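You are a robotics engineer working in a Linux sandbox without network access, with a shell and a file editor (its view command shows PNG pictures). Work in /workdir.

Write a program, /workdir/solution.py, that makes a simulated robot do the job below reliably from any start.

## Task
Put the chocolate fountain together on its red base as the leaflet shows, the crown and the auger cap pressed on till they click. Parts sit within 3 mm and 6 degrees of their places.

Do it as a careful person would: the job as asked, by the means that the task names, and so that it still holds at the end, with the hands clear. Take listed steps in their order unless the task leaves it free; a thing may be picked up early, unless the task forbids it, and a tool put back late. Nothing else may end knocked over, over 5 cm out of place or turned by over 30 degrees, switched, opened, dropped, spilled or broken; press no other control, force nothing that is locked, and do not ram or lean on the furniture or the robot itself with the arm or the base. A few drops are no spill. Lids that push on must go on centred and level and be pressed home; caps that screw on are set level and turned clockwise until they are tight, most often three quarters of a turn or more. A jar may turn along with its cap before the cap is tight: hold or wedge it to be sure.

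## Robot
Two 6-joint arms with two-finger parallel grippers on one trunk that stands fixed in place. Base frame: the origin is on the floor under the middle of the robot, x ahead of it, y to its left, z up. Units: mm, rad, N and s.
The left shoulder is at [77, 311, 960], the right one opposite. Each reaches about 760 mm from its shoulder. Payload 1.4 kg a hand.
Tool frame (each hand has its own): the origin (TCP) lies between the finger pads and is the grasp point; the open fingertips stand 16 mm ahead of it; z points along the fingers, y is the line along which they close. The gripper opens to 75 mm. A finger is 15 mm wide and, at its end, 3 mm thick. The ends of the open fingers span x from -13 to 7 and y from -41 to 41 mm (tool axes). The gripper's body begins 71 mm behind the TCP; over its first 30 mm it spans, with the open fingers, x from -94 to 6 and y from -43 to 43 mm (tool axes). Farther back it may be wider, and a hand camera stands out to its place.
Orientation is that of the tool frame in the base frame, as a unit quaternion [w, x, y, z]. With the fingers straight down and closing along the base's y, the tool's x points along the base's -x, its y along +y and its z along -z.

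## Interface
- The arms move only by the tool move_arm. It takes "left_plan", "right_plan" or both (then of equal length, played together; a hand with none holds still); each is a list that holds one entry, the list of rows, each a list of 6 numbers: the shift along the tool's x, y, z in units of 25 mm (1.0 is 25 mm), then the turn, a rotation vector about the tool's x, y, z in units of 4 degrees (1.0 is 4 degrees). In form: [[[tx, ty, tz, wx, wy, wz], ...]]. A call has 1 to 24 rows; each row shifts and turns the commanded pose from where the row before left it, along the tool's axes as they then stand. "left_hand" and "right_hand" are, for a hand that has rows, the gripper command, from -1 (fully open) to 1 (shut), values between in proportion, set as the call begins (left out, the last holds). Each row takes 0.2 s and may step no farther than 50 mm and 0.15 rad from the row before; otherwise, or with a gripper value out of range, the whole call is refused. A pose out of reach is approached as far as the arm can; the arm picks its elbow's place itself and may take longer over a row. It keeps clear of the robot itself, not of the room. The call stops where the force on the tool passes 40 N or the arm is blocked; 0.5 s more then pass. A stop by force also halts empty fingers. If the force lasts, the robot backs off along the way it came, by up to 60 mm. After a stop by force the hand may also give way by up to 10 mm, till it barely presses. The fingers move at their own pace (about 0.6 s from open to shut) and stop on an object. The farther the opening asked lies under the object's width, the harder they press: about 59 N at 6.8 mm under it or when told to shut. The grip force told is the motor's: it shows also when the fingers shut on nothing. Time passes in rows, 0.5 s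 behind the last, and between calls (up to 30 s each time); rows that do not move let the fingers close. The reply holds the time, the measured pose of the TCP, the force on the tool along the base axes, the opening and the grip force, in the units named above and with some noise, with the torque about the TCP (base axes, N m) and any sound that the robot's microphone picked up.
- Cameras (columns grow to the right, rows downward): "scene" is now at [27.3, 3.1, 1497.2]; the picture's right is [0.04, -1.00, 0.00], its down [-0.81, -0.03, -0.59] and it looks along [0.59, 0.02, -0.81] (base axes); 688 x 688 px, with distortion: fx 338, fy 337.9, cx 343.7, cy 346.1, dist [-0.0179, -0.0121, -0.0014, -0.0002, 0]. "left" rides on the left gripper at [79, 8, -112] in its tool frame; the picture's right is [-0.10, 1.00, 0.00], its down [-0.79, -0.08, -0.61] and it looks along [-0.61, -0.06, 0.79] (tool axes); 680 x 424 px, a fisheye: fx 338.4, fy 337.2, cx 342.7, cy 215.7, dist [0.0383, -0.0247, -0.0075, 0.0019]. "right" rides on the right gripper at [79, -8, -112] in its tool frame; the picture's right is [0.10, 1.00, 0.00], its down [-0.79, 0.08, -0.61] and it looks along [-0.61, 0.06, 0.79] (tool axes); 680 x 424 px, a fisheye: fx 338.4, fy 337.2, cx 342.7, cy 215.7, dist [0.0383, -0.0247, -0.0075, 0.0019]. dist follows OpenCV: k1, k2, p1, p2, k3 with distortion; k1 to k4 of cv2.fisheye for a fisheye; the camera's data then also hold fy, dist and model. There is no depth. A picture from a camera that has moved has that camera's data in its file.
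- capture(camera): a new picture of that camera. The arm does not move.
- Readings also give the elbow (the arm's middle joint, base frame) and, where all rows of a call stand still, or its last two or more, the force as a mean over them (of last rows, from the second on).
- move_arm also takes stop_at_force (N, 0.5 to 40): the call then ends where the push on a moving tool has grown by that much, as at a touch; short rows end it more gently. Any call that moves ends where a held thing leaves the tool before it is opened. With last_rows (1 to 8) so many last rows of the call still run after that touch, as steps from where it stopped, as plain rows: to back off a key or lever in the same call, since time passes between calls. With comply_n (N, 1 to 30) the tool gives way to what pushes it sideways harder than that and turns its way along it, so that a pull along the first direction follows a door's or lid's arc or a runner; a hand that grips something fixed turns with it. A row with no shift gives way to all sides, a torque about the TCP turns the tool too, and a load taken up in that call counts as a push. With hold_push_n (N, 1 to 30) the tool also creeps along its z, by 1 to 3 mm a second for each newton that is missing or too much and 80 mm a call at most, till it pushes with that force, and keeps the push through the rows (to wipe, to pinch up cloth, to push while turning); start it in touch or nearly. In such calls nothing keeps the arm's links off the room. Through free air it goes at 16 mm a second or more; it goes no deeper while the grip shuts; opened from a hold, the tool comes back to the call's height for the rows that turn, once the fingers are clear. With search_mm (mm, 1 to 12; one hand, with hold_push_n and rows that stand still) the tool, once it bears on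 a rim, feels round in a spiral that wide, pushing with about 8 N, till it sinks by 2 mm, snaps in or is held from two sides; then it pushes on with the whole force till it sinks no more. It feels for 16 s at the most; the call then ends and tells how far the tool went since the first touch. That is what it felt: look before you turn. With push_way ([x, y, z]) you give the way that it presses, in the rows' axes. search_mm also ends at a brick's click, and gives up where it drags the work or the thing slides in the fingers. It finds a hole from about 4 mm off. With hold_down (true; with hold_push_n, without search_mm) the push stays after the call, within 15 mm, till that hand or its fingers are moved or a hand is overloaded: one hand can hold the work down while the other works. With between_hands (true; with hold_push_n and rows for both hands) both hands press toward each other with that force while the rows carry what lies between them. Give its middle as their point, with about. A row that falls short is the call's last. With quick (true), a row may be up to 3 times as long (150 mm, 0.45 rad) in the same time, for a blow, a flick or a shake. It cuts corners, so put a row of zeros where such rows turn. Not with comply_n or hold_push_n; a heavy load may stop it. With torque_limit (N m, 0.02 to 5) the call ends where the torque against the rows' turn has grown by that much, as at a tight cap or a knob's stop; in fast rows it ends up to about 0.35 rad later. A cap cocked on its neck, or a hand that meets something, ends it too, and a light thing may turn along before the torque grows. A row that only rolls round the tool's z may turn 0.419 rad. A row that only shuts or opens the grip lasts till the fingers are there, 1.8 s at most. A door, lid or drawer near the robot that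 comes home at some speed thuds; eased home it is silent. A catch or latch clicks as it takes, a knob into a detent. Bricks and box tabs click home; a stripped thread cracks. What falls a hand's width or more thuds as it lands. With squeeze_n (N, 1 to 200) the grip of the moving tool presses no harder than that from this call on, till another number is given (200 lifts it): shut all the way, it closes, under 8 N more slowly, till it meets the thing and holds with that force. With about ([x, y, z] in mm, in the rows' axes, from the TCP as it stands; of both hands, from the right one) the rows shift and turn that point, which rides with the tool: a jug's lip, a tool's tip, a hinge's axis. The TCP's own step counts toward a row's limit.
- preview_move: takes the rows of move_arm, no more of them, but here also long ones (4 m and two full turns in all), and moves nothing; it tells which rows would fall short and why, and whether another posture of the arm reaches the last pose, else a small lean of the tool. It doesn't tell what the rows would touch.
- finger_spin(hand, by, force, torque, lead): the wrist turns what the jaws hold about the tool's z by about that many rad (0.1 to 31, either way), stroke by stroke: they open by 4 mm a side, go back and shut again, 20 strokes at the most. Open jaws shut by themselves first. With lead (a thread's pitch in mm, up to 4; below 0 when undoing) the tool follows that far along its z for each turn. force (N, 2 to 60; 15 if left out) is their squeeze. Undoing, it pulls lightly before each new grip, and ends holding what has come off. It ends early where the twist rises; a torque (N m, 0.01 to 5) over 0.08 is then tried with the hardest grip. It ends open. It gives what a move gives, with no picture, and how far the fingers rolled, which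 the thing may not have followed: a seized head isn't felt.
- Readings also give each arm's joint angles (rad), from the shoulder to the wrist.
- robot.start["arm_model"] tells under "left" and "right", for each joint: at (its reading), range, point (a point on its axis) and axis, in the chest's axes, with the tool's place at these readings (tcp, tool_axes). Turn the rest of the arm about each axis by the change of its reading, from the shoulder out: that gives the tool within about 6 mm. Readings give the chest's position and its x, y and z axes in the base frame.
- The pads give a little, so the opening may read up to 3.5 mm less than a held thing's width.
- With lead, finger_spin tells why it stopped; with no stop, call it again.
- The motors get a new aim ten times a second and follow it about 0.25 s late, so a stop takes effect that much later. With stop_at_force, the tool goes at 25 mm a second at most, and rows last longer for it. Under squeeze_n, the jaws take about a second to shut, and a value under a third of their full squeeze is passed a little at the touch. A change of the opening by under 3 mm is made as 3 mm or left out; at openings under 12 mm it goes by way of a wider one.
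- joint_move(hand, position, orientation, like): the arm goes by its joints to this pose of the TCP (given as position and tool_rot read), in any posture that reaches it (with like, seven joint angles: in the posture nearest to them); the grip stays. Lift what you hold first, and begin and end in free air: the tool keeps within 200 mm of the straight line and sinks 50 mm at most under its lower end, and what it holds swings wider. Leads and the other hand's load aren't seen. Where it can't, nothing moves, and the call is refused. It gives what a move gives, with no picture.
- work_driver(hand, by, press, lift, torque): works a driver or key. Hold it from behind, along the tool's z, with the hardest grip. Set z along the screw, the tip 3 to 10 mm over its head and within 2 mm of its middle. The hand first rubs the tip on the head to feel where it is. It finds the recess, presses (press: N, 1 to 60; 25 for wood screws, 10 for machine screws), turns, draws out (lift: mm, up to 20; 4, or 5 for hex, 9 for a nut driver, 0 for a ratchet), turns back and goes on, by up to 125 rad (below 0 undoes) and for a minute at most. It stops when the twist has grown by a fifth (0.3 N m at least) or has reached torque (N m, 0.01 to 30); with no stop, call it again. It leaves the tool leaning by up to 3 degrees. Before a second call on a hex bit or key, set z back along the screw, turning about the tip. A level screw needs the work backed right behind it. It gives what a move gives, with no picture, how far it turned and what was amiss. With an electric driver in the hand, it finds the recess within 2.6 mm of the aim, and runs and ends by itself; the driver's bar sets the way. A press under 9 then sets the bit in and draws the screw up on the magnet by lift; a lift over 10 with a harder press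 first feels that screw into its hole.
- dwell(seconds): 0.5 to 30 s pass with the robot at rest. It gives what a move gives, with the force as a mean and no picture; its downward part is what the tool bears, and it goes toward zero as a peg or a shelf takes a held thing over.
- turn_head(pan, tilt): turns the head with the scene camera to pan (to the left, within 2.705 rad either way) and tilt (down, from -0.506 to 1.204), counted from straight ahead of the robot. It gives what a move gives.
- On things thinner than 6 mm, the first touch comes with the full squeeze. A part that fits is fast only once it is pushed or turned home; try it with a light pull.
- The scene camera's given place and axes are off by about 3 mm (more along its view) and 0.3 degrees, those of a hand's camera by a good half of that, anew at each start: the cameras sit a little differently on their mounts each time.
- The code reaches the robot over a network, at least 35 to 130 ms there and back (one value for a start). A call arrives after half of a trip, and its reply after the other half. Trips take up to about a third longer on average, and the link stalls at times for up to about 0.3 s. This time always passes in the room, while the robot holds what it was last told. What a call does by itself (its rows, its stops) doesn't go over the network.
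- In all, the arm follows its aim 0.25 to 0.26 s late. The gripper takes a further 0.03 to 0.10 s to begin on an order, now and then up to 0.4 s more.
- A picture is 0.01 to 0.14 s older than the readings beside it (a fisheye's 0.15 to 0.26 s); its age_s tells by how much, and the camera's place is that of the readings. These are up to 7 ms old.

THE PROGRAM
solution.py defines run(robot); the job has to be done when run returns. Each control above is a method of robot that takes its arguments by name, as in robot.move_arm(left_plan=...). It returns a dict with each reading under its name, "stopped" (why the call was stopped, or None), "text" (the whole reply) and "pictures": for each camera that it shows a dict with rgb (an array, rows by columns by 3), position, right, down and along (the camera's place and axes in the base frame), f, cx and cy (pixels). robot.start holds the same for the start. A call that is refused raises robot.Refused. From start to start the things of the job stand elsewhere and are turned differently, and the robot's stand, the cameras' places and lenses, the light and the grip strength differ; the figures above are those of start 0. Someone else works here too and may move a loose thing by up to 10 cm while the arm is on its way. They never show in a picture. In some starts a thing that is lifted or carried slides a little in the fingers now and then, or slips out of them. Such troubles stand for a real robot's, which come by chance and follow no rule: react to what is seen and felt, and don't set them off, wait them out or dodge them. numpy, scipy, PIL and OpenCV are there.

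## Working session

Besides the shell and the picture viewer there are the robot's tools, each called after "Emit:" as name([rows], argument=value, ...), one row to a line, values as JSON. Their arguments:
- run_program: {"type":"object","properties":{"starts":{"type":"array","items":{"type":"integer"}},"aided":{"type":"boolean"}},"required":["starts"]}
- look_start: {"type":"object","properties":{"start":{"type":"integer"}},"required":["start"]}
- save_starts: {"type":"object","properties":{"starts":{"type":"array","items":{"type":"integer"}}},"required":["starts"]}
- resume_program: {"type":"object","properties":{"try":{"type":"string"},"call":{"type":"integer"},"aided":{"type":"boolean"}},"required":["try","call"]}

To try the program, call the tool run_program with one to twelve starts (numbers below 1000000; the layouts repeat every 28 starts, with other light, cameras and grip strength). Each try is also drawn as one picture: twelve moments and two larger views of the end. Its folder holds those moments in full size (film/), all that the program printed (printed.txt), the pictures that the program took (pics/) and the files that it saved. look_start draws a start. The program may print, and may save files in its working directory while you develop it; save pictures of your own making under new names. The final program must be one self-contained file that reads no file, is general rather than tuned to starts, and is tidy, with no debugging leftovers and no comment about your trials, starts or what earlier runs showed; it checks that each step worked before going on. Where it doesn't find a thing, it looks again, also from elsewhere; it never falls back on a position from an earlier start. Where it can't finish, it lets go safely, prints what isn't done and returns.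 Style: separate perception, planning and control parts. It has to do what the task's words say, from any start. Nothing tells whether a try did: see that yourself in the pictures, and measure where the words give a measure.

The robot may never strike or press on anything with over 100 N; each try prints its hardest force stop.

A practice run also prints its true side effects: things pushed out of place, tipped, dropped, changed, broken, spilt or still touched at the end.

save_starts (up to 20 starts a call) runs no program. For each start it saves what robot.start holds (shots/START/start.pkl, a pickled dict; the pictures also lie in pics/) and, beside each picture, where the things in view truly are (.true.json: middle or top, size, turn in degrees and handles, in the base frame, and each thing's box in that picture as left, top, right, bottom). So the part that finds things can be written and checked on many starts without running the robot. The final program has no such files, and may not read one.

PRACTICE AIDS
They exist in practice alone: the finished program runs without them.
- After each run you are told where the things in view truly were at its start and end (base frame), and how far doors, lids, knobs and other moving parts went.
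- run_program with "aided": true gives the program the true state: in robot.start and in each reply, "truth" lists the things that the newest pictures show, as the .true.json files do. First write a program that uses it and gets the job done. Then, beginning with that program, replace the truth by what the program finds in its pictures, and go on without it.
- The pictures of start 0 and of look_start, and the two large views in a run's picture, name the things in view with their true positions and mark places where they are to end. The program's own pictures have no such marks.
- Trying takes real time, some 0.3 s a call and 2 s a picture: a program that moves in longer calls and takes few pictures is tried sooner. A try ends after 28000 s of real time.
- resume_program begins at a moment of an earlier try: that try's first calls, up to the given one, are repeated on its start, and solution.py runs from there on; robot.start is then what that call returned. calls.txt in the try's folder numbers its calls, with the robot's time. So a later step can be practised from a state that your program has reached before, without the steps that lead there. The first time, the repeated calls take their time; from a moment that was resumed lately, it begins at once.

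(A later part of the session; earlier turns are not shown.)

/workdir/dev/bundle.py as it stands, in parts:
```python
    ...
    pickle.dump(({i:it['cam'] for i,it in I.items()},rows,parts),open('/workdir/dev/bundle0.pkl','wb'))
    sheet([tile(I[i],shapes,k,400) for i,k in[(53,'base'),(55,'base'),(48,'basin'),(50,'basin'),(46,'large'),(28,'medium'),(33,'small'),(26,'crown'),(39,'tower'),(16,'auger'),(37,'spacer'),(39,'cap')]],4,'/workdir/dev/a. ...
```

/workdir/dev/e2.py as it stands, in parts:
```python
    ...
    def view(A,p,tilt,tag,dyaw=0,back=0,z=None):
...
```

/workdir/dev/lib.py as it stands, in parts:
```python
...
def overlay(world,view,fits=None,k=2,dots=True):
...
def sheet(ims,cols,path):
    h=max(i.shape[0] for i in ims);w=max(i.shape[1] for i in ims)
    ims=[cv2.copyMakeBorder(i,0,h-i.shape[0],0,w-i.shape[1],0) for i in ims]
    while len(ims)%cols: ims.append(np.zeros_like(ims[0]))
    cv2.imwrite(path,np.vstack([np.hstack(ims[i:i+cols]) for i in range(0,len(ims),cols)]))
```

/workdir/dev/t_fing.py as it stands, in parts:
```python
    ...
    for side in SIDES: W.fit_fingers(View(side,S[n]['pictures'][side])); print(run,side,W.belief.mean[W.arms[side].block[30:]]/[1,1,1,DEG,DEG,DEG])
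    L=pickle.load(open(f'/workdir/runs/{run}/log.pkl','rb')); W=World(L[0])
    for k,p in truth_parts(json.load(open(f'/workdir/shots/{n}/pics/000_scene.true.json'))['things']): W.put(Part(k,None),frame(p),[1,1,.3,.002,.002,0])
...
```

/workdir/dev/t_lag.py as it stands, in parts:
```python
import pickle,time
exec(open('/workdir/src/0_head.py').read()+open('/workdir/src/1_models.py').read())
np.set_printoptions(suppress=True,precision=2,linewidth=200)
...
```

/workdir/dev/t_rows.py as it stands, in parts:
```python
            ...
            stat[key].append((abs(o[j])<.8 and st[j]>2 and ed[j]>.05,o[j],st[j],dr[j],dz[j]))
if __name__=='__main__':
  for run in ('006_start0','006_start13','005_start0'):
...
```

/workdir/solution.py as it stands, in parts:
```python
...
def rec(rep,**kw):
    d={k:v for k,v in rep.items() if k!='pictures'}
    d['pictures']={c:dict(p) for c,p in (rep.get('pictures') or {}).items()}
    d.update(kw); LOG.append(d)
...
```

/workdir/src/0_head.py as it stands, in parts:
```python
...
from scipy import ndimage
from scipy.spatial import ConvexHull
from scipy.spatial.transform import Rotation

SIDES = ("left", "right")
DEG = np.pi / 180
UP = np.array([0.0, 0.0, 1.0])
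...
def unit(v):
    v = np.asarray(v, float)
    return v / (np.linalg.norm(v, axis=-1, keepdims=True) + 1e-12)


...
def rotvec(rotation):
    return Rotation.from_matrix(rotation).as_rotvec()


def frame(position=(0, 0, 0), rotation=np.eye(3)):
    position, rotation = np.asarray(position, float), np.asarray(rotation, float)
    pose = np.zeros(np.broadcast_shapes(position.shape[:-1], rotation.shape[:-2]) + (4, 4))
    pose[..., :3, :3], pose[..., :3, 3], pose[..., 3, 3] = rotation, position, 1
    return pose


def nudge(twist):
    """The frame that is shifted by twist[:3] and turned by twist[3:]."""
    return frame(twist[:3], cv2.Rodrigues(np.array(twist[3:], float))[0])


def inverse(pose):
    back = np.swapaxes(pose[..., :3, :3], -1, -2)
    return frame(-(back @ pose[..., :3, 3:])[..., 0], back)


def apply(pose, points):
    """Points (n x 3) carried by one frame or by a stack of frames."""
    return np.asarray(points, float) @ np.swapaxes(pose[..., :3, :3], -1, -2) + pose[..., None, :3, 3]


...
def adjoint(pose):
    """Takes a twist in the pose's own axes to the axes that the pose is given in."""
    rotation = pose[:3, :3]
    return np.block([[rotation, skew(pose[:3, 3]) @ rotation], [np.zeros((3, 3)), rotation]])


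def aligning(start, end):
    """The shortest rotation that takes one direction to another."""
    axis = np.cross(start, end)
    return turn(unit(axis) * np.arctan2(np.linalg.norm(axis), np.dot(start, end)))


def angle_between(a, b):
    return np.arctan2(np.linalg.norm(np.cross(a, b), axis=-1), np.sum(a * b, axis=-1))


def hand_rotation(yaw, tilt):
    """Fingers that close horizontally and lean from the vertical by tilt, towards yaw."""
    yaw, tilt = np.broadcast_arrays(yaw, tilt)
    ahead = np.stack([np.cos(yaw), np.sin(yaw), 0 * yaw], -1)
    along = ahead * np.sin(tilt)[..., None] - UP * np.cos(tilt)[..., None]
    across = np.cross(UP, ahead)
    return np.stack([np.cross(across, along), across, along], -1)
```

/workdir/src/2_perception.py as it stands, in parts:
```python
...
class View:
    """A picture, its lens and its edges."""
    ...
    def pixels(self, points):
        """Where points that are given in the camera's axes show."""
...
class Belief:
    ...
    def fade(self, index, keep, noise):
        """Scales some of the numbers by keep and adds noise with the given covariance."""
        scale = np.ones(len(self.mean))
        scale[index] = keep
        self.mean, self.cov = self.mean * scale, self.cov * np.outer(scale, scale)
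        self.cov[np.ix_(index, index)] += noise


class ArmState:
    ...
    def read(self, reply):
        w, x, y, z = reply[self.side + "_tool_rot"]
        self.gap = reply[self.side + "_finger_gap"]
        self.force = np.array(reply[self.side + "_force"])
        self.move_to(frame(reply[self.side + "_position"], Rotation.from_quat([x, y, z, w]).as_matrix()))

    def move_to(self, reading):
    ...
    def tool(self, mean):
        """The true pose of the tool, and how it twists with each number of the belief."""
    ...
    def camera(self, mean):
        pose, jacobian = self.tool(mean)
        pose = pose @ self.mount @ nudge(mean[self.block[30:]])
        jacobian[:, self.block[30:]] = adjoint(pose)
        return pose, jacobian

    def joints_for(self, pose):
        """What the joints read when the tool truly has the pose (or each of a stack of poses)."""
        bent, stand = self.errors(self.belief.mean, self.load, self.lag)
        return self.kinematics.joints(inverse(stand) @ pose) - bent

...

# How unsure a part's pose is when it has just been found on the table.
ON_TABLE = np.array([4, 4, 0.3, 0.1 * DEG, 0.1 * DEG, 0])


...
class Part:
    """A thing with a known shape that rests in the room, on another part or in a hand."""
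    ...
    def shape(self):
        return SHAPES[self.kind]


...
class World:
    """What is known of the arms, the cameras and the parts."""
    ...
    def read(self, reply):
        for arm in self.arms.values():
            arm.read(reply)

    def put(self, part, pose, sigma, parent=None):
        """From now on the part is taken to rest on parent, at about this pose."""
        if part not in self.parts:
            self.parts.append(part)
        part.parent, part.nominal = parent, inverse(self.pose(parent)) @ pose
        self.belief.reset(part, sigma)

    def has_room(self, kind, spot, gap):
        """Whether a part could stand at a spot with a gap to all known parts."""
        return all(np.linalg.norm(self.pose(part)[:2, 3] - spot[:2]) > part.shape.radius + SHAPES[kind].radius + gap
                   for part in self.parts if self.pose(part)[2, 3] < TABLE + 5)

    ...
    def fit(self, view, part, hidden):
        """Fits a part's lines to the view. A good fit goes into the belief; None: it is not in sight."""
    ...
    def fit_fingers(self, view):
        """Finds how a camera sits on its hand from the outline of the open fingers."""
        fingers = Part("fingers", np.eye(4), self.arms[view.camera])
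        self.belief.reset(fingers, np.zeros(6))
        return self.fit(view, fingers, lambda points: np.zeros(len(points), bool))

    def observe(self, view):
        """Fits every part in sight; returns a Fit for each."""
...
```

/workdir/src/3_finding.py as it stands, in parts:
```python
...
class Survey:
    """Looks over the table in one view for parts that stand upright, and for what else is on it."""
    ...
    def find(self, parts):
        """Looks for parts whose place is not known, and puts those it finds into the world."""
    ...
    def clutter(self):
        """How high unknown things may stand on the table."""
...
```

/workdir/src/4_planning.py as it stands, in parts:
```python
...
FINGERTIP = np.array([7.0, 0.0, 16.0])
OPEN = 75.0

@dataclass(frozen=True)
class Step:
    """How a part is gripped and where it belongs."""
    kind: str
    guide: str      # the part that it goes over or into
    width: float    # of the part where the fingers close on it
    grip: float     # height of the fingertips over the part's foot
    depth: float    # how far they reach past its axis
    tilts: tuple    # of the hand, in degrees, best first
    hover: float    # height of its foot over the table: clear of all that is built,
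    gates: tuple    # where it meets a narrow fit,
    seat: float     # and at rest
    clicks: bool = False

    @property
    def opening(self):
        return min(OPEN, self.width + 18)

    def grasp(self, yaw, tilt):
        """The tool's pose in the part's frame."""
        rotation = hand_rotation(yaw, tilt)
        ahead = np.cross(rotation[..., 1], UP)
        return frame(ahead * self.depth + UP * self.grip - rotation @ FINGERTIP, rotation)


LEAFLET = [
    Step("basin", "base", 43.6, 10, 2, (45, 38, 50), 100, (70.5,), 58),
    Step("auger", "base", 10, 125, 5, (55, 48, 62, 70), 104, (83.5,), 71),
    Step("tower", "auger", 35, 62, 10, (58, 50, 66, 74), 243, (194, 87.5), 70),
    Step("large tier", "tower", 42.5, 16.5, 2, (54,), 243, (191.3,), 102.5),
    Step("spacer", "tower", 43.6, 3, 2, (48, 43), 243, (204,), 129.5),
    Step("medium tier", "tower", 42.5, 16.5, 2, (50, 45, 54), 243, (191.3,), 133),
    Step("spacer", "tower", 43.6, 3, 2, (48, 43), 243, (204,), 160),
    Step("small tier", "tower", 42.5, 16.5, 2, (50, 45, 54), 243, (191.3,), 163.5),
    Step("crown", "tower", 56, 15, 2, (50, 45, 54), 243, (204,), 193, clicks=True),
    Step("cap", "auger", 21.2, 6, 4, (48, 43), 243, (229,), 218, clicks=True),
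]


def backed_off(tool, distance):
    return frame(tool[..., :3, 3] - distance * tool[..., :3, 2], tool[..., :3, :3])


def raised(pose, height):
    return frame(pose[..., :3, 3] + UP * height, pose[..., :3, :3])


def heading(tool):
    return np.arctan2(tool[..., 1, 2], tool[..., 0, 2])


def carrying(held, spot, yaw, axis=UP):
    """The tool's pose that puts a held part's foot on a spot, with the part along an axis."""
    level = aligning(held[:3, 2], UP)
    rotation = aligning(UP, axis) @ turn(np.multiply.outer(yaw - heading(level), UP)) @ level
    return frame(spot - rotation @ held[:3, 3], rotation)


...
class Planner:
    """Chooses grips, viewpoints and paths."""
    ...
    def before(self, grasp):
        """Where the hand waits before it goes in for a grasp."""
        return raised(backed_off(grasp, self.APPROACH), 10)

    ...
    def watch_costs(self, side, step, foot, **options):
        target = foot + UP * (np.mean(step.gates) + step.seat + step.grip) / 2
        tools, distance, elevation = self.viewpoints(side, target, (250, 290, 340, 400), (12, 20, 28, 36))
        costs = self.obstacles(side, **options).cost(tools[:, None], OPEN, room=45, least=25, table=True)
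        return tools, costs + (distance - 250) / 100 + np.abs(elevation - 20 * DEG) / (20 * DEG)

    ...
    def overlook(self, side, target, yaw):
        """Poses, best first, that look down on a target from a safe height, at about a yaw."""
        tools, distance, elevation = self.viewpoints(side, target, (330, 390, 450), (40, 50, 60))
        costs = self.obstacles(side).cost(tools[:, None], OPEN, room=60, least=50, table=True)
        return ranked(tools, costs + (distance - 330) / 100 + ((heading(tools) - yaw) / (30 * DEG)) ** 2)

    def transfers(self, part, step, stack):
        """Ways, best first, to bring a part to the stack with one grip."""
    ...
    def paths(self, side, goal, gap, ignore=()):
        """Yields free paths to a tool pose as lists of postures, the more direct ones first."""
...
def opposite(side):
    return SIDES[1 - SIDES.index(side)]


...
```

```bash
cd /workdir && python3 - <<'E'
p='/workdir/src/4_planning.py'; s=open(p).read()
a=s.index('@dataclass(frozen=True)'); b=s.index('def backed_off')
s=s[:a]+'''@dataclass(frozen=True)
class Step:
    """How a part is gripped and where it belongs."""
    kind: str
    width: float    # of the part where the fingers close on it
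    grip: float     # height of the fingertips over the part's foot
    depth: float    # how far they reach past its axis
    tilts: tuple    # of the hand, in degrees, best first
    hover: float    # height of its foot over the table: clear of all that is built,
    gates: dict     # where it meets each part that it fits closely,
    seat: float     # and at rest
    clicks: bool = False

    @property
    def opening(self):
        return min(OPEN, self.width + 18)

    def grasp(self, yaw, tilt):
        """The tool's pose in the part's frame."""
        rotation = hand_rotation(yaw, tilt)
        ahead = np.cross(rotation[..., 1], UP) * (self.depth + 6 * np.tan(tilt - 45 * DEG))
        return frame(ahead + UP * self.grip - rotation @ FINGERTIP, rotation)


LEAFLET = [
    Step("basin", 43.6, 10, 2, (45, 38, 50), 100, {"base": 70.5}, 58),
    Step("auger", 10, 125, 4, (55, 48, 62, 70), 104, {"base": 83.5}, 71),
    Step("tower", 35, 62, 8, (58, 50, 66, 74), 243, {"auger": 194, "basin": 87.5}, 70),
    Step("large tier", 42.5, 16.5, 1, (54,), 243, {"tower": 191.3}, 102.5),
    Step("spacer", 43.6, 3, 2, (48, 43), 243, {"tower": 204}, 129.5),
    Step("medium tier", 42.5, 16.5, 1, (50, 45, 54), 243, {"tower": 191.3}, 133),
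    Step("spacer", 43.6, 3, 2, (48, 43), 243, {"tower": 204}, 160),
    Step("small tier", 42.5, 16.5, 1, (50, 45, 54), 243, {"tower": 191.3}, 163.5),
    Step("crown", 56, 15, 1, (50, 45, 54), 243, {"tower": 204}, 193, clicks=True),
    Step("cap", 21.2, 6, 3, (48, 43), 243, {"auger": 229}, 218, clicks=True),
]


'''+s[b:]
s=s.replace("(np.mean(step.gates) + step.seat + step.grip) / 2","(np.mean(list(step.gates.values())) + step.seat + step.grip) / 2")
open(p,'w').write(s)
E
cat > src/5_control.py <<'E'


# ============================================================== Control

class Trouble(Exception):
    """Something did not go as planned."""


class Arm:
    """Moves an arm's tool to true poses.

    Every move starts from the reading, so that repeating it takes up what the soft joints left."""

    STILL = [0.0] * 6

    def __init__(self, robot, world, planner, side):
        self.robot, self.world, self.planner, self.side = robot, world, planner, side
        self.state = world.arms[side]
        self.lead = np.zeros(3)     # how far the command has got ahead of the tool since it last travelled

    @property
    def pose(self):
        return self.world.pose(self.state)

    @property
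    def load(self):
        return next((part for part in self.world.parts if part.parent is self.state), None)

    def rows(self, postures, stride):
        """Rows of move_arm that lead through the postures, slower at both ends."""
        poses = self.state.kinematics.tool(np.vstack([self.state.q, postures]))
        places, rotations = poses[:, :3, 3], Rotation.from_matrix(poses[:, :3, :3])
        lengths = np.maximum(np.linalg.norm(np.diff(places, axis=0), axis=1),
                             300 * (rotations[:-1].inv() * rotations[1:]).magnitude()) + 1e-6
        run, marks = np.r_[0, np.cumsum(lengths)], [0]
        while marks[-1] < run[-1]:
            marks.append(marks[-1] + min(stride, 9 + 0.45 * min(marks[-1], run[-1] - marks[-1])))
        marks = np.minimum(np.array(marks) * run[-1] / marks[-1], run[-1])
        poses = frame(interp1d(run, places, axis=0)(marks), Slerp(run, rotations)(marks).as_matrix())
        steps = inverse(poses[:-1]) @ poses[1:]
        return np.c_[steps[:, :3, 3] / 25, rotvec(steps[:, :3, :3]) / (4 * DEG)].tolist()

    def send(self, rows, opening=None, **options):
        """Plays rows; returns the text of the reply."""
        if opening is not None:
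            options[self.side + "_hand"] = 1 - 2 * opening / OPEN
        for first in range(0, len(rows), 24):
            reply = self.robot.move_arm(**{self.side + "_plan": [rows[first:first + 24]]}, **options)
            self.world.read(reply)
            if reply["stopped"] or "out of reach" in reply["text"]:
                self.lead = np.zeros(3)
                raise Trouble(f"the {self.side} arm stopped short: {reply['stopped'] or 'out of reach'}")
        return reply["text"]

    def allows(self, rows):
        """Whether the robot itself finds that it can play the rows."""
        poses = list(itertools.accumulate((nudge(np.multiply(row, [25] * 3 + [4 * DEG] * 3)) for row in rows),
                                          np.matmul, initial=np.eye(4)))
        poses = np.array(poses[:-1:1 + len(rows) // 23] + poses[-1:])
        steps = inverse(poses[:-1]) @ poses[1:]
        rows = np.c_[steps[:, :3, 3] / 25, rotvec(steps[:, :3, :3]) / (4 * DEG)].tolist()
        return "every row is in reach" in self.robot.preview_move(**{self.side + "_plan": [rows]})["text"]

    def travel(self, goals, opening=None):
        """Goes by a free path to the first of the poses that it can get to."""
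        for goal in goals:
            for path in itertools.islice(self.planner.paths(self.side, goal, max(self.state.gap, opening or 0)), 4):
                rows = self.rows(path, 34)
                if self.allows(rows):
                    self.send(rows + [self.STILL], opening)
                    self.lead = np.zeros(3)
                    return
        raise Trouble(f"the {self.side} arm finds no free path")

    def reach(self, pose, stride=15):
        """One straight move towards a pose; returns the text of the reply."""
        q = self.state.joints_for(pose)
        if not np.isfinite(q).all():
            raise Trouble(f"the {self.side} arm cannot reach that far")
        aim = self.state.kinematics.tool(q)[:3, 3]
        text = self.send(self.rows(q, stride))
        self.lead += aim - self.state.reading[:3, 3]
        return text

    def settle(self, pose, tolerance, tries=5):
        """Moves till the tool is within the tolerance of a pose."""
        for _ in range(tries):
            if np.abs(apply(inverse(pose) @ self.pose, [[0, 0, 0], [0, 0, -60]])).max() < tolerance:
                break
            self.reach(pose)

    def ease(self, keep=0.0):
        """Takes back what the command is ahead of the tool, so that it no longer pushes."""
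        self.reach(frame(self.pose[:3, 3] - (1 - keep) * self.lead, self.pose[:3, :3]))

    def grip(self, opening):
        self.send([self.STILL] * 4, opening)

    def park(self):
        parked = self.planner.parked(self.side)
        if np.linalg.norm(self.pose[:3, 3] - parked[:3, 3]) > 40:
            self.travel([parked])
E
cat > src/6_job.py <<'E'


# ============================================================== The job

class Assembly:
    """Finds the parts and mounts them one by one."""

    def __init__(self, robot):
        self.robot, self.world = robot, World(robot.start)
        self.planner = Planner(self.world)
        self.arms = {side: Arm(robot, self.world, self.planner, side) for side in SIDES}
        self.base, self.stand = Part("base"), Part("stand")
        self.loose = [Part(step.kind) for step in LEAFLET]
        self.stack = [self.base]
        for side in SIDES:
            self.world.fit_fingers(View(side, robot.start["pictures"][side]))

    def built(self, kind):
        return next(part for part in self.stack if part.kind == kind)

    # ---------------------------------------------------------- looking

    def picture(self, camera):
        return View(camera, self.robot.capture(camera=camera)["pictures"][camera])

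    def look(self, *cameras):
        """The parts that the cameras see where they are expected."""
        return {part for camera in cameras for part, fit in self.world.observe(self.picture(camera)).items()
                if fit.good}

    def missing(self):
        return [part for part in [self.base, self.stand, *self.loose]
                if part not in self.world.parts and part.kind != "auger"]

    def search(self, view):
        self.world.observe(view)
        if self.missing():
            Survey(self.world, view).find(self.missing())
        for part in self.loose:
            if part.kind == "auger" and part not in self.world.parts and self.stand in self.world.parts:
                self.world.put(part, raised(self.world.pose(self.stand), 10), ON_PEG, self.stand)

    def survey(self):
        """Finds the parts, and learns the arms' errors from how the hands' cameras see them."""
        for arm in self.arms.values():
            arm.park()
        scene = self.picture("scene")
        self.search(scene)
        self.planner.clutter = Survey(self.world, scene).clutter()
        middle = np.mean([self.world.pose(part)[:3, 3] for part in self.world.parts], 0)
        for side, inward in zip(SIDES, (-1, 1)):
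            for yaw, aside in ((40, -100), (5, 0), (75, 60)):
                self.arms[side].travel(self.planner.overlook(side, middle + [0, aside * inward, 0], yaw * inward * DEG)[:6])
                self.search(self.picture(side))
            self.arms[side].park()
        self.world.observe(scene)
        if self.missing():
            raise Trouble("cannot find: " + ", ".join(part.kind for part in self.missing()))

    # ---------------------------------------------------------- taking a part

    def pick(self, arm, part, step, transfer):
        world = self.world

        def grasp():
            return world.pose(part) @ step.grasp(transfer.pick_yaw, transfer.tilt)

        def check():
            if part not in self.look(arm.side):
                raise Trouble(f"the {part.kind} is not where it was")

        self.arms[opposite(arm.side)].park()
        arm.travel([self.planner.before(grasp())], step.opening)
        check()
        arm.settle(self.planner.before(grasp()), 2.5)
        arm.reach(backed_off(grasp(), 14))
        check()
        arm.settle(raised(grasp(), 1), 1.5)
        check()
        arm.settle(grasp(), 0.9)
        arm.grip(0)
        if not -5 < arm.state.gap - step.width < 2:
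            raise Trouble(f"the fingers missed the {part.kind}")
        world.take(part, arm.state)
        start = arm.pose
        for height in (6, 15, self.planner.APPROACH):
            arm.reach(raised(start, height))
        check()

    # ---------------------------------------------------------- mounting it

    def standing(self, part, guide):
        """The height of a part's foot over the table, how far it is off the guide's axis, and its lean."""
        pose = self.world.pose(part)
        seen = inverse(self.world.pose(guide)) @ pose
        return pose[2, 3] - self.world.pose(self.base)[2, 3], np.hypot(*seen[:2, 3]), angle_between(seen[:3, 2], UP)

    def over(self, part, guide, height, yaw):
        """The tool pose that has the held part on the guide's axis, its foot at a height over the table."""
        pose = self.world.pose(guide)
        rise = self.world.pose(self.base)[2, 3] + height - pose[2, 3]
        return carrying(self.world.held(part), pose[:3, 3] + pose[:3, 2] * rise / pose[2, 2], yaw, pose[:3, 2])

    def watch(self, arm, part):
        """Looks at the held part and the stack with both hands' cameras."""
        self.world.loosen(part, HELD_CREEP)
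        for other in self.stack[1:]:
            self.world.loosen(other, STACK_CREEP)
        return self.look(arm.side, opposite(arm.side))

    def thread(self, arm, part, guide, gate, yaw):
        """Brings the held part's foot past a narrow fit."""
        for _ in range(40):
            height, aside, lean = self.standing(part, guide)
            if height < gate - 2.5:
                return
            if arm.lead[2] < -8 and height < gate + 2:
                arm.ease()
                goal = gate + 3
            elif height > gate + 6:
                goal = max(gate + 3, height - 30)
            else:
                goal = gate - 5 if aside < 0.5 and lean < 1 * DEG else gate + 2
            arm.reach(self.over(part, guide, goal, yaw))
            self.watch(arm, part)
        raise Trouble(f"the {part.kind} does not go on to the {guide.kind}")

    def sink(self, arm, part, guide, floor, yaw, most):
        """Lowers the held part along its guide till it is down, clicks, or the command leads by most."""
        for _ in range(40):
            height = self.standing(part, guide)[0]
            if height < floor + 0.5 or arm.lead[2] < -most:
                return False
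            text = arm.reach(self.over(part, guide, max(floor - 1, height - (14 if height > floor + 20 else 4)), yaw))
            self.watch(arm, part)
            if "click" in text:
                return True
        return False

    def mount(self, arm, part, step, yaw):
        world, watcher = self.world, self.arms[opposite(arm.side)]
        guides = [self.built(kind) for kind in step.gates]
        arm.travel([self.over(part, self.base, step.hover + 5, yaw)])
        watcher.travel(self.planner.watch(watcher.side, step, world.pose(self.base)[:3, 3])[:8], OPEN)
        world.take(part, arm.state)
        if part not in self.watch(arm, part):
            raise Trouble(f"the {part.kind} is not in the hand")
        arm.settle(self.over(part, guides[0], step.hover, yaw), 2)
        self.watch(arm, part)
        for guide, gate in zip(guides, step.gates.values()):
            self.thread(arm, part, guide, gate, yaw)
        clicked = self.sink(arm, part, guides[-1], step.seat - 5, yaw, 30 if step.clicks else 7)
        arm.ease()
        self.watch(arm, part)
        arm.grip(step.opening)
        world.put(part, world.pose(part), SETTLING, self.base)
        self.loose.remove(part)
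        self.stack.append(part)
        arm.reach(backed_off(arm.pose, 60))
        self.look(*SIDES)

    def run(self):
        self.survey()
        for step in LEAFLET:
            options = [(transfer, part) for part in self.loose if part.kind == step.kind
                       for transfer in self.planner.transfers(part, step, self.stack)]
            transfer, part = min(options, key=lambda option: option[0].cost)
            arm = self.arms[transfer.side]
            self.pick(arm, part, step, transfer)
            self.mount(arm, part, step, transfer.place_yaw)
        for arm in self.arms.values():
            arm.park()


def run(robot):
    Assembly(robot).run()
E
python3 - <<'E'
p='/workdir/src/0_head.py'; s=open(p).read()
s=s.replace("from scipy.spatial import ConvexHull\nfrom scipy.spatial.transform import Rotation","from scipy.interpolate import interp1d\nfrom scipy.spatial import ConvexHull\nfrom scipy.spatial.transform import Rotation, Slerp"); open(p,'w').write(s)
p='/workdir/src/2_perception.py'; s=open(p).read()
s=s.replace('''# How unsure a part's pose is when it has just been found on the table.
ON_TABLE = np.array([4, 4, 0.3, 0.1 * DEG, 0.1 * DEG, 0])
''','''def spread(aside, height, lean):
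    return np.array([aside, aside, height, lean * DEG, lean * DEG, 0])


# How unsure a part's pose is when it has just been found or let go, and how much it may
# shift from one look to the next.
ON_TABLE, ON_PEG, SETTLING = spread(4, 0.3, 0.1), spread(0.6, 0.5, 1), spread(1, 1.5, 1.2)
HELD_CREEP, STACK_CREEP = spread(0.1, 0.15, 0.15), spread(0.08, 0.03, 0.08)
IN_FINGERS = np.array([1.8, 0.5, 1.8, 0.7 * DEG, 3 * DEG, 0.7 * DEG])
''')
s=s.replace('''    def has_room(self''','''    def take(self, part, arm):
        """From now on the part is taken to be centred between the arm's fingers."""
        held = inverse(self.pose(arm)) @ self.pose(part)
        held = frame(held[:3, 3] * [1, 0, 1], aligning(held[:3, 2], unit(held[:3, 2] * [1, 0, 1])) @ held[:3, :3])
        self.put(part, self.pose(arm) @ held, adjoint(inverse(held)) * IN_FINGERS, arm)

    def loosen(self, part, sigma):
        self.belief.fade(self.belief.blocks[part], 1, np.diag(sigma ** 2))

    def has_room(self''')
open(p,'w').write(s)
E
cat > dev/wrap.py <<'E'


# ---- dev only: record and trace
import pickle as _pk, time as _tm, traceback as _tb, os as _os
np.set_printoptions(suppress=True,precision=1,linewidth=220)
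_T=[None]; _CNT=[0]
def trace(*a):
    print('[%d]'%_CNT[0],*a,file=_T[0],flush=True)
class _Rec:
    def __init__(s,r):
        s._r=r; s.start=r.start; s.Refused=r.Refused; s.log=[('start',{},{k:v for k,v in r.start.items()})]
    def __getattr__(s,name):
        f=getattr(s._r,name)
        def g(**kw):
            _CNT[0]+=1
            rep=f(**kw); d={k:v for k,v in rep.items() if k!='pictures'}
            d['pictures']={c:{k:v for k,v in p.items() if k!='rgb'} for c,p in (rep.get('pictures') or {}).items()}
            s.log.append((name,kw,d))
            extra=[l for l in rep['text'].split('\n') if not l.startswith(('left_','right_','time','chest','head','left j','right j','taken','every row'))]
            if extra or rep.get('stopped'): trace('   !!',name,rep.get('stopped'),extra)
            return rep
        return g
def _hook(cls,name,before=None,after=None):
    f=getattr(cls,name,None)
    if f is None: return
    def g(self,*a,**k):
        if before: before(self,*a,**k)
        try: r=f(self,*a,**k)
        except Trouble as e:
            if not getattr(e,'seen',0): trace('TROUBLE in',name,':',e); e.seen=1
            raise
        if after: after(self,r,*a,**k)
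        return r
    setattr(cls,name,g)
def _short(k): return {'large tier':'lar','medium tier':'med','small tier':'sml','basin':'bsn','stand':'stn'}.get(k,k[:3])
def _obs(w,r,view): trace('   see',view.camera[:2],' '.join('%s%s:%d/%.2f/%.0f'%('' if f.good else '!',_short(p.kind),f.points,f.quality,getattr(f,'surprise',0)) for p,f in r.items() if _ALL[0] or not f.good or p.parent is not None))
_ALL=[True]
def _watch(A,r,arm,part,*a,**k):
    st=next(s for s in LEAFLET if s.kind==part.kind); W=A.world; o=''
    for g in st.gates:
        G=A.built(g); seen=inverse(W.pose(G))@W.pose(part); o+=' %s off %s lean %s (guide %s %s)'%(g,np.round(seen[:2,3],2).tolist(),np.round(seen[:2,2]/DEG,1),(inverse(W.pose(A.base))@W.pose(G))[:3,3],W.pose(G)[:2,2]/DEG)
    h=W.held(part)
    trace('  at h=%.1f'%(W.pose(part)[2,3]-W.pose(A.base)[2,3]),o,'lead',arm.lead,'F',arm.state.force,'held',h[:3,3],'%.1f'%(np.arctan2(-h[0,2],-h[2,2])/DEG))
def _stack(A,*a,**k):
    W=A.world
    trace('STACK base',W.pose(A.base)[:3,3],*['| %s %s %.1f'%(_short(p.kind),(inverse(W.pose(A.base))@W.pose(p))[:3,3],angle_between(W.pose(p)[:3,2],UP)/DEG) for p in A.stack[1:]])
def install():
    _hook(World,'observe',after=_obs)
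    _hook(Arm,'travel',after=lambda s,r,*a,**k: trace(' travel',s.side,s.pose[:3,3],'yaw %.0f tilt %.0f'%(heading(s.pose)/DEG,angle_between(s.pose[:3,2],-UP)/DEG)))
    _hook(Arm,'grip',after=lambda s,r,o: trace(' grip',s.side,o,'gap',s.state.gap,'at',s.pose[:3,3],'lead',s.lead))
    for n in ('reach','send','park'): _hook(Arm,n)
    _hook(Assembly,'watch',after=_watch)
    _hook(Assembly,'survey',before=lambda *a,**k:_ALL.__setitem__(0,True),after=lambda A,r,*a,**k:(_ALL.__setitem__(0,False),trace('FOUND',*['%s %s'%(_short(p.kind),A.world.pose(p)[:3,3]) for p in A.world.parts])))
    _hook(Assembly,'pick',before=lambda A,arm,part,step,t,*a:trace('PICK',part.kind,A.world.pose(part)[:3,3],t.side,'tilt %.0f yaw %.0f -> %.0f cost %.1f'%(t.tilt/DEG,t.pick_yaw/DEG,t.place_yaw/DEG,t.cost)))
    _hook(Assembly,'mount',before=lambda A,arm,part,*a:trace('MOUNT',part.kind),after=_stack)
    _hook(Assembly,'thread',after=lambda A,r,*a:trace(' threaded'))
    _hook(Assembly,'sink',after=lambda A,r,*a:trace(' sunk',r))
_run=run
def run(robot):
    _T[0]=open('trace.txt','w'); install(); rec=_Rec(robot); t=_tm.time()
    try: _run(rec)
    except Exception: print(_tb.format_exc()[-900:]); trace(_tb.format_exc())
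    finally:
        _pk.dump(rec.log,open('log.pkl','wb')); print('wall %.0f cpu %.0f'%(_tm.time()-t,_tm.process_time()))
E
cat > build.sh <<'E'
#!/bin/bash
cd /workdir; cat src/[0-8]_*.py > solution.py; [ "$1" = dev ] && cat dev/wrap.py >> solution.py; python3 -c "import ast;ast.parse(open('solution.py').read())"; wc -l solution.py
E
chmod +x build.sh; ./build.sh dev
```

```text
1531 solution.py
```

Emit:
run_program(starts=[0], aided=true)

```text
start 0: the program ran to its end; ended at 99 s after 99 calls; force stops 0; side effects: none; picture: runs/008_start0/film.png
truly, at the start (base frame, mm): fountain base middle [582.0, 61.0, 772.0], turned -101.0 degrees; fountain basin middle [559.0, 255.0, 745.0], turned -88.0 degrees; fountain auger middle [600.0, -78.0, 819.0], turned -84.0 degrees; fountain tower middle [480.0, -79.0, 797.0], turned 113.0 degrees; large tier middle [377.0, 243.0, 743.0], turned 34.0 degrees; tier spacer middle [404.0, 116.0, 738.0], turned -105.0 degrees; medium tier middle [545.0, -193.0, 743.0], turned -179.0 degrees; tier spacer middle [338.0, -17.0, 738.0], turned 156.0 degrees; small tier middle [335.0, -162.0, 743.0], turned -55.0 degrees; fountain crown middle [442.0, -188.0, 742.0], turned 10.0 degrees; auger cap middle [428.0, -13.0, 742.0], turned -23.0 degrees; pump spring middle [400.0, 433.0, 768.0], turned -90.0 degrees; valve ball middle [400.0, 493.0, 749.0], turned -90.0 degrees; small parts board middle [400.0, 463.0, 742.0], turned -90.0 degrees; green tea towel middle [477.0, -408.0, 747.0], its own corners [[456.0, -319.0, 731.0], [415.0, -375.0, 731.0], [550.0, -487.0, 731.0], [575.0, -361.0, 732.0]], 27% lying open; pump plunger middle [510.0, 413.0, 774.0], turned -90.0 degrees
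truly, at the end (base frame, mm): fountain base middle [582.0, 61.0, 772.0], turned -101.0 degrees; fountain basin middle [583.0, 61.0, 803.0], turned -118.0 degrees; fountain auger middle [600.0, -78.0, 819.0], turned -84.0 degrees; fountain tower middle [480.0, -79.0, 797.0], turned 113.0 degrees; large tier middle [377.0, 243.0, 743.0], turned 34.0 degrees; tier spacer middle [404.0, 116.0, 738.0], turned -105.0 degrees; medium tier middle [545.0, -193.0, 743.0], turned -179.0 degrees; tier spacer middle [338.0, -17.0, 738.0], turned 156.0 degrees; small tier middle [335.0, -162.0, 743.0], turned -55.0 degrees; fountain crown middle [442.0, -188.0, 742.0], turned 10.0 degrees; auger cap middle [428.0, -13.0, 742.0], turned -23.0 degrees; peg stand middle [600.0, -78.0, 741.0], turned -84.0 degrees; leaflet middle [782.0, 91.0, 863.0], turned -92.0 degrees; green tea towel middle [477.0, -408.0, 747.0], its own corners [[456.0, -319.0, 731.0], [415.0, -375.0, 731.0], [550.0, -487.0, 731.0], [575.0, -361.0, 732.0]], 27% lying open; orange napkin middle [700.0, -381.0, 748.0], its own corners [[735.0, -374.0, 731.0], [778.0, -414.0, 738.0], [765.0, -422.0, 734.0], [619.0, -279.0, 731.0]], 23% lying open
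Traceback (most recent call last):
  File "solution.py", line 1528, in run
    try: _run(rec)
         ~~~~^^^^^
  File "solution.py", line 1467, in run
    Assembly(robot).run()
    ~~~~~~~~~~~~~~~~~~~^^
  File "solution.py", line 1460, in run
    self.pick(arm, part, step, transfer)
    ~~~~~~~~~^^^^^^^^^^^^^^^^^^^^^^^^^^^
  File "solution.py", line 1495, in g
    try: r=f(self,*a,**k)
           ~^^^^^^^^^^^^^
  File "solution.py", line 1365, in pick
    check()
    ~~~~~^^
  File "solution.py", line 1361, in check
    raise Trouble(f"the {part.kind} is not where it was")
<run_path>.Trouble: the auger is not where it was

wall 107 cpu 15
```

```bash
cd /workdir && cut -c1-260 runs/008_start0/trace.txt | head -120; ls runs/008_start0/pics | head -8; head -12 runs/008_start0/calls.txt
```

```text
[2]  travel left [ 320.1  449.8 1009.7] yaw -11 tilt 21
[4]  travel right [ 316.9 -450.2 1006.2] yaw 11 tilt 21
[5]    see sc 
[7]  travel left [386.2 159.7 891.1] yaw -41 tilt 13
[8]    see le bsn:555/0.85/3 bas:154/0.77/1 sml:114/0.68/1 spa:92/0.97/0 spa:77/0.92/0 stn:51/0.92/0 lar:110/0.98/0 tow:21/0.90/0
[10]  travel left [360.6  -3.1 887.1] yaw -5 tilt 12
[11]    see le bsn:370/0.78/3 sml:198/0.96/3 lar:181/0.96/0 cro:178/0.67/4 spa:97/0.97/1 tow:106/0.67/1 spa:93/0.97/0 bas:88/0.92/1 stn:47/0.98/0 cap:40/1.00/0 med:16/0.94/0 aug:17/0.88/0
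[13]  travel left [440.6  35.7 890.9] yaw -77 tilt 12
[14]    see le bas:309/0.88/0 tow:161/0.73/0 cro:155/0.59/1 spa:93/0.97/1 med:84/0.74/0 stn:49/0.96/0 cap:39/1.00/0 sml:23/0.87/0
[16]  travel left [ 323.4  449.5 1010.4] yaw -11 tilt 22
[18]  travel right [ 405.2 -160.7  908.2] yaw 36 tilt 2
[19]    see ri cro:205/1.00/1 med:180/0.92/1 sml:120/0.91/1 tow:117/0.86/1 spa:80/0.96/0 lar:61/0.85/0 stn:43/0.91/0 bas:28/0.71/0 aug:18/0.78/0
[21]  travel right [362.6 -13.8 889.3] yaw 6 tilt 12
[22]    see ri lar:203/0.94/1 cro:196/0.76/1 bsn:166/0.79/0 med:157/0.85/1 bas:141/0.89/0 spa:93/0.96/0 sml:87/0.94/0 spa:78/0.97/1 tow:62/0.74/0 cap:32/1.00/0 stn:31/0.97/0
[24]  travel right [403.6 -81.3 931. ] yaw 65 tilt 12
[25]    see ri bsn:226/0.73/1 tow:162/0.81/1 bas:111/0.75/0 spa:90/0.99/1 med:79/0.97/0 stn:72/0.93/0 spa:69/0.91/0 !aug:49/0.45/0 cap:34/1.00/0 lar:26/1.00/0
[27]  travel right [ 322.4 -451.6 1011.6] yaw 10 tilt 22
[27]    see sc bsn:203/0.74/0 bas:121/0.88/0 lar:93/0.86/0 sml:77/0.82/0 med:77/0.78/0 cro:76/0.83/0 tow:67/0.75/0 spa:33/1.00/0 spa:34/1.00/0 !aug:27/0.45/0 stn:23/0.78/0 cap:16/1.00/0
[27] FOUND spa [336.  -14.6 730. ] spa [403.2 118.3 730. ] cap [426.6 -11.2 729.9] lar [376.5 245.3 730. ] bsn [558.8 257.1 729.8] cro [ 439.  -186.4  730. ] bas [581.4  62.2 729.9] tow [477.7 -78.4 730.3] sml [ 332.1 -160.4  729.9] med [ 542.5 -192.4  730. ] 
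[27] PICK basin [558.8 257.1 729.8] left tilt 45 yaw -30 -> -60 cost 0.8
[29]  travel left [526.  279.3 798.6] yaw -29 tilt 45
[30]    see le 
[37]    see le !med:89/0.45/1
[43]    see le !tow:119/0.37/0 !med:87/0.36/0 !cro:36/0.45/0
[49]  grip left 0 gap 43.6 at [554.8 258.6 756.1] lead [-2.2 -2.6  1.2]
[53]    see le bsn:742/0.52/0 aug:26/0.69/0
[53] MOUNT basin
[55]  travel left [579.8  68.2 871.2] yaw -58 tilt 45
[57]  travel right [395.1 -94.6 907.7] yaw 42 tilt 42
[58]    see le !bsn:759/0.43/0
[59]    see ri bsn:227/0.52/1 aug:29/0.93/0
[59]   at h=114.5  base off [-0.01, 1.37] lean [-0.6 -0.3] (guide [0. 0. 0.] [-0. -0.]) lead [0. 0. 0.] F [-0.3  0.4 -1.5] held [15.4 -0.3 21.3] 44.9
[65]    see le !bsn:748/0.45/2
[66]    see ri bsn:231/0.63/1 aug:29/0.86/0
[66]   at h=99.3  base off [1.85, 0.74] lean [-0.1 -0.3] (guide [0. 0. 0.] [-0. -0.]) lead [-0.9  0.1  3.4] F [ 1.4 -0.6 -3.3] held [15.6 -0.4 21.1] 45.0
[68]    see le bsn:622/0.53/5 !tow:145/0.33/0 !cro:60/0.20/0 !cap:46/0.17/0
[69]    see ri !bsn:226/0.32/2 aug:29/0.86/0
[69]   at h=80.1  base off [1.83, 0.58] lean [-0.3 -0.7] (guide [0. 0. 0.] [-0.  0.]) lead [-1.1 -0.5 -1.5] F [-0.3 -0.3 -1.9] held [15.8  0.1 20.9] 45.4
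[71]    see le !bsn:515/0.45/3 !cro:58/0.40/0
[72]    see ri bsn:213/0.59/3 aug:29/0.83/0
[72]   at h=71.0  base off [-0.24, -0.15] lean [ 0.2 -0.1] (guide [0. 0. 0.] [-0.   0.1]) lead [-1.5 -0.5 -0.3] F [-0.1  0.7 -1. ] held [15.9  0.  20.9] 45.4
[74]    see le bsn:762/0.50/2
[75]    see ri bsn:202/0.56/0 aug:29/0.79/0
[75]   at h=66.4  base off [-0.38, -0.22] lean [-0.2  0.2] (guide [0. 0. 0.] [-0.  0.]) lead [-1.2 -1.6 -1.7] F [-4.1  1.5 -1. ] held [16. -0. 21.] 45.2
[75]  threaded
[77]    see le bsn:744/0.51/1 !bas:112/0.45/0
[78]    see ri bsn:200/0.57/1 aug:29/0.76/0
[78]   at h=62.0  base off [-0.79, 0.07] lean [0. 0.] (guide [0. 0. 0.] [-0.   0.1]) lead [-0.2 -1.9 -1.2] F [-1.7  0.5 -1.4] held [16.  -0.1 20.9] 45.2
[80]    see le bsn:746/0.50/1
[81]    see ri bsn:196/0.58/0 aug:29/0.86/0
[81]   at h=58.6  base off [-0.25, -0.36] lean [-0. -0.] (guide [0. 0. 0.] [-0.  0.]) lead [ 0.8 -1.3 -1.9] F [-1.6 -0.1 -0.8] held [16.  -0.1 20.9] 45.3
[83]    see le bsn:746/0.52/0 !bas:72/0.45/0
[84]    see ri bsn:194/0.66/1 aug:29/0.83/0
[84]   at h=58.2  base off [0.12, -0.46] lean [-0.1 -0. ] (guide [0. 0. 0.] [-0.  0.]) lead [ 0.8 -1.4 -5.8] F [-4.1  1.9  1. ] held [16.  -0.1 20.9] 45.4
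[86]    see le bsn:763/0.52/0
[87]    see ri bsn:194/0.64/1 aug:29/0.90/0
[87]   at h=58.3  base off [0.19, -0.57] lean [ 0. -0.] (guide [0. 0. 0.] [-0.  0.]) lead [ 1.1 -0.9 -9.7] F [-0.6  1.   1.4] held [16.1 -0.1 20.9] 45.4
[87]  sunk False
[89]    see le bsn:764/0.54/0
[90]    see ri bsn:195/0.57/1 aug:29/0.90/0
[90]   at h=58.8  base off [0.27, -0.56] lean [ 0.1 -0.1] (guide [0. 0. 0.] [-0.   0.1]) lead [ 0.3 -0.5 -1.2] F [ 1.4 -0.8 -0.9] held [16.1 -0.1 20.8] 45.4
[91]  grip left 61.6 gap 61.6 at [582.7  63.7 816.8] lead [ 0.3 -0.5 -1.2]
[93]    see le bsn:776/0.60/9 !bas:63/0.30/0 aug:32/0.62/0
[94]    see ri bsn:262/0.55/2 aug:29/0.90/0
[94] STACK base [581.4  62.1 729.9] | bsn [ 1.  -0.8 58. ] 0.3
[94] PICK auger [598.5 -77.6 740.2] left tilt 55 yaw -36 -> -48 cost 0.3
[96]  travel right [ 318.7 -448.7 1008.2] yaw 10 tilt 22
[98]  travel left [562.  -51.2 919.2] yaw -36 tilt 55
[99]    see le !aug:48/0.21/1 bsn:42/0.86/3
[99] TROUBLE in pick : the auger is not where it was
[99] Traceback (most recent call last):
  File "solution.py", line 1528, in run
    try: _run(rec)
         ~~~~^^^^^
  File "solution.py", line 1467, in run
    Assembly(robot).run()
    ~~~~~~~~~~~~~~~~~~~^^
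  File "solution.py", line 1460, in run
    self.pick(arm, part, step, transfer)
    ~~~~~~~~~^^^^^^^^^^^^^^^^^^^^^^^^^^^
  File "solution.py", line 1495, in g
    try: r=f(self,*a,**k)
           ~^^^^^^^^^^^^^
  File "solution.py", line 1365, in pick
    check()
    ~~~~~^^
  File "solution.py", line 1361, in check
    raise Trouble(f"the {part.kind} is not where it was")
<run_path>.Trouble: the auger is not where it was

000_left.json
000_left.png
000_right.json
000_right.png
000_scene.json
000_scene.png
005_scene.json
005_scene.png
1 0.2 s preview_move
2 2.4 s move_arm
3 2.5 s preview_move
4 4.7 s move_arm
5 4.8 s capture
6 12.2 s preview_move
7 15.6 s move_arm
8 15.7 s capture
9 16.0 s preview_move
10 18.6 s move_arm
11 18.7 s capture
12 19.1 s preview_move
```

```bash
cd /workdir && python3 - <<'E'
p='/workdir/dev/wrap.py'; s=open(p).read()
s=s.replace("def install():\n","""_SNAP={}
def _snap(w,view):
    key=lambda t: t if t is None or isinstance(t,str) else t.side if isinstance(t,ArmState) else id(t)
    _SNAP.setdefault(_CNT[0] if view.camera=='scene' or True else 0,dict(camera=view.camera,mean=w.belief.mean.copy(),cov=w.belief.cov.copy(),blocks={key(k):v for k,v in w.belief.blocks.items()},
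        parts=[(id(p),p.kind,p.nominal.copy(),key(p.parent)) for p in w.parts],arms={s:{k:getattr(a,k) for k in('reading','q','lag','load','leftover','gap','force')} for s,a in w.arms.items()}))
def install():
""").replace("_hook(World,'observe',after=_obs)","_hook(World,'observe',before=_snap,after=_obs)")
s=s.replace("_pk.dump(rec.log,open('log.pkl','wb'));","_pk.dump(rec.log,open('log.pkl','wb')); _pk.dump(_SNAP,open('snap.pkl','wb'));")
s=s.replace("print(_tb.format_exc()[-900:])","print(_tb.format_exc()[-300:])")
open(p,'w').write(s)
E
cat >> dev/lib.py <<'E'
_RUNS={}
def rundir(run):
    g=sorted(glob.glob('/workdir/runs/%s*'%run)); return g[0]
def getrun(run):
    if run not in _RUNS:
        d=rundir(run); _RUNS[run]=(d,pickle.load(open(d+'/log.pkl','rb')),pickle.load(open(d+'/snap.pkl','rb')) if os.path.exists(d+'/snap.pkl') else None)
    return _RUNS[run]
def getview(run,n):
    d,L,_=getrun(run); cam=L[n][1]['camera']; pic=dict(L[n][2]['pictures'][cam]); pic['rgb']=cv2.imread('%s/pics/%03d_%s.png'%(d,n,cam))[...,::-1]
    return View(cam,pic)
def load(run,n):
    "world as it was just before the picture of call n was fitted"
    d,L,S=getrun(run); s=S[n]; W=World(L[0][2]); parts={i:Part(k,nom) for i,k,nom,_ in s['parts']}
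    for i,k,nom,par in s['parts']: parts[i].parent=None if par is None else W.arms[par] if par in SIDES else parts[par]
    W.parts=list(parts.values()); W.belief.mean,W.belief.cov=s['mean'].copy(),s['cov'].copy(); W.belief.blocks={parts.get(k,k):v for k,v in s['blocks'].items()}
    for sd,a in s['arms'].items(): W.arms[sd].__dict__.update(a)
    return W,getview(run,n)
def crop_to(W,v,im,kind,k,size):
    p=[p for p in W.parts if p.kind==kind]; p=max(p,key=lambda p:(p.parent is not None,-np.linalg.norm(W.pose(p)[:3,3]-W.pose(v)[:3,3])))
    u=v.pixels(apply(inverse(W.pose(v))@W.pose(p),[[0,0,p.shape.height/2]]))[0]*k
    if v.fisheye: u=np.array(im.shape[1::-1])-u
    return cv2.getRectSubPix(im,size,tuple(map(float,u)))
E
cat > dev/ov.py <<'E'
"ov.py run n1,n2 [k] [kind w h] : overlays after fit; suffix r = raw, p = prior"
from lib import *
run=sys.argv[1]; k=float(sys.argv[3]) if len(sys.argv)>3 else 1; ims=[]
for n in sys.argv[2].split(','):
    mode=n[-1] if n[-1] in 'rp' else ''; W,v=load(run,int(n.rstrip('rp')))
    if mode=='p':
        fits={}
        if v.camera in SIDES: W.arms[v.camera].move_to(v.given@inverse(W.arms[v.camera].mount))
    else: fits=W.observe(v)
    print(n,v.camera,' '.join('%s%s:%d/%.2f'%('' if f.good else '!',p.kind,f.points,f.quality) for p,f in fits.items()))
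    im=overlay(W,v,fits,k,dots=mode!='r')
    if len(sys.argv)>4: im=crop_to(W,v,im,sys.argv[4],k,(int(sys.argv[5]),int(sys.argv[6])))
    cv2.putText(im,n,(4,14),0,0.5,(0,255,0),1,cv2.LINE_AA); ims.append(im)
sheet(ims,max(1,min(len(ims),1500//ims[0].shape[1])),'/workdir/dev/a.png')
E
cat > dev/replay.py <<'E'
"re-runs a try's own solution.py on its logged replies, to get snap.pkl"
import sys,glob,pickle,os,cv2
d=sorted(glob.glob('/workdir/runs/%s*'%sys.argv[1]))[0]; L=pickle.load(open(d+'/log.pkl','rb'))
src=open(d+'/solution.py').read(); src=src[:src.index('# ---- dev only')]+open('/workdir/dev/wrap.py').read()
class Refused(Exception): pass
class Fake:
    start=L[0][2]; Refused=Refused; n=0
    def __getattr__(s,name):
        def g(**kw):
            s.n+=1; nm,k,rep=L[s.n]; assert nm==name,(s.n,nm,name); rep=dict(rep)
            rep['pictures']={c:dict(p,rgb=cv2.imread('%s/pics/%03d_%s.png'%(d,s.n,c))[...,::-1]) for c,p in rep['pictures'].items()}
            return rep
        return g
os.makedirs('/tmp/rp',exist_ok=True); os.chdir('/tmp/rp'); ns={'__name__':'__main__'}; exec(src,ns); ns['run'](Fake()); os.system('cp /tmp/rp/snap.pkl %s/'%d)
E
cd dev; export OMP_NUM_THREADS=1 OPENBLAS_NUM_THREADS=1; python3 replay.py 008; python3 ov.py 008 99p,99r,58,59 1.1
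```

```text
orkdir/dev/replay.py", line 11, in g
    rep['pictures']={c:dict(p,rgb=cv2.imread('%s/pics/%03d_%s.png'%(d,s.n,c))[...,::-1]) for c,p in rep['pictures'].items()}
                                  ~~~~~~~~~~~~~~~~~~~~~~~~~~~~~~~~~~~~~~~~~~~^^^^^^^^^^
TypeError: 'NoneType' object is not subscriptable

wall 7 cpu 8[ WARN:0@7.556] global loadsave.cpp:275 findDecoder imread_('/workdir/runs/008_start0/pics/008_left.png'): can't open/read file: check file path/integrity
Traceback (most recent call last):
  File "/workdir/dev/ov.py", line 5, in <module>
    mode=n[-1] if n[-1] in 'rp' else ''; W,v=load(run,int(n.rstrip('rp')))
                                             ~~~~^^^^^^^^^^^^^^^^^^^^^^^^^
  File "/workdir/dev/lib.py", line 45, in load
    d,L,S=getrun(run); s=S[n]; W=World(L[0][2]); parts={i:Part(k,nom) for i,k,nom,_ in s['parts']}
                         ~^^^
KeyError: 99
```

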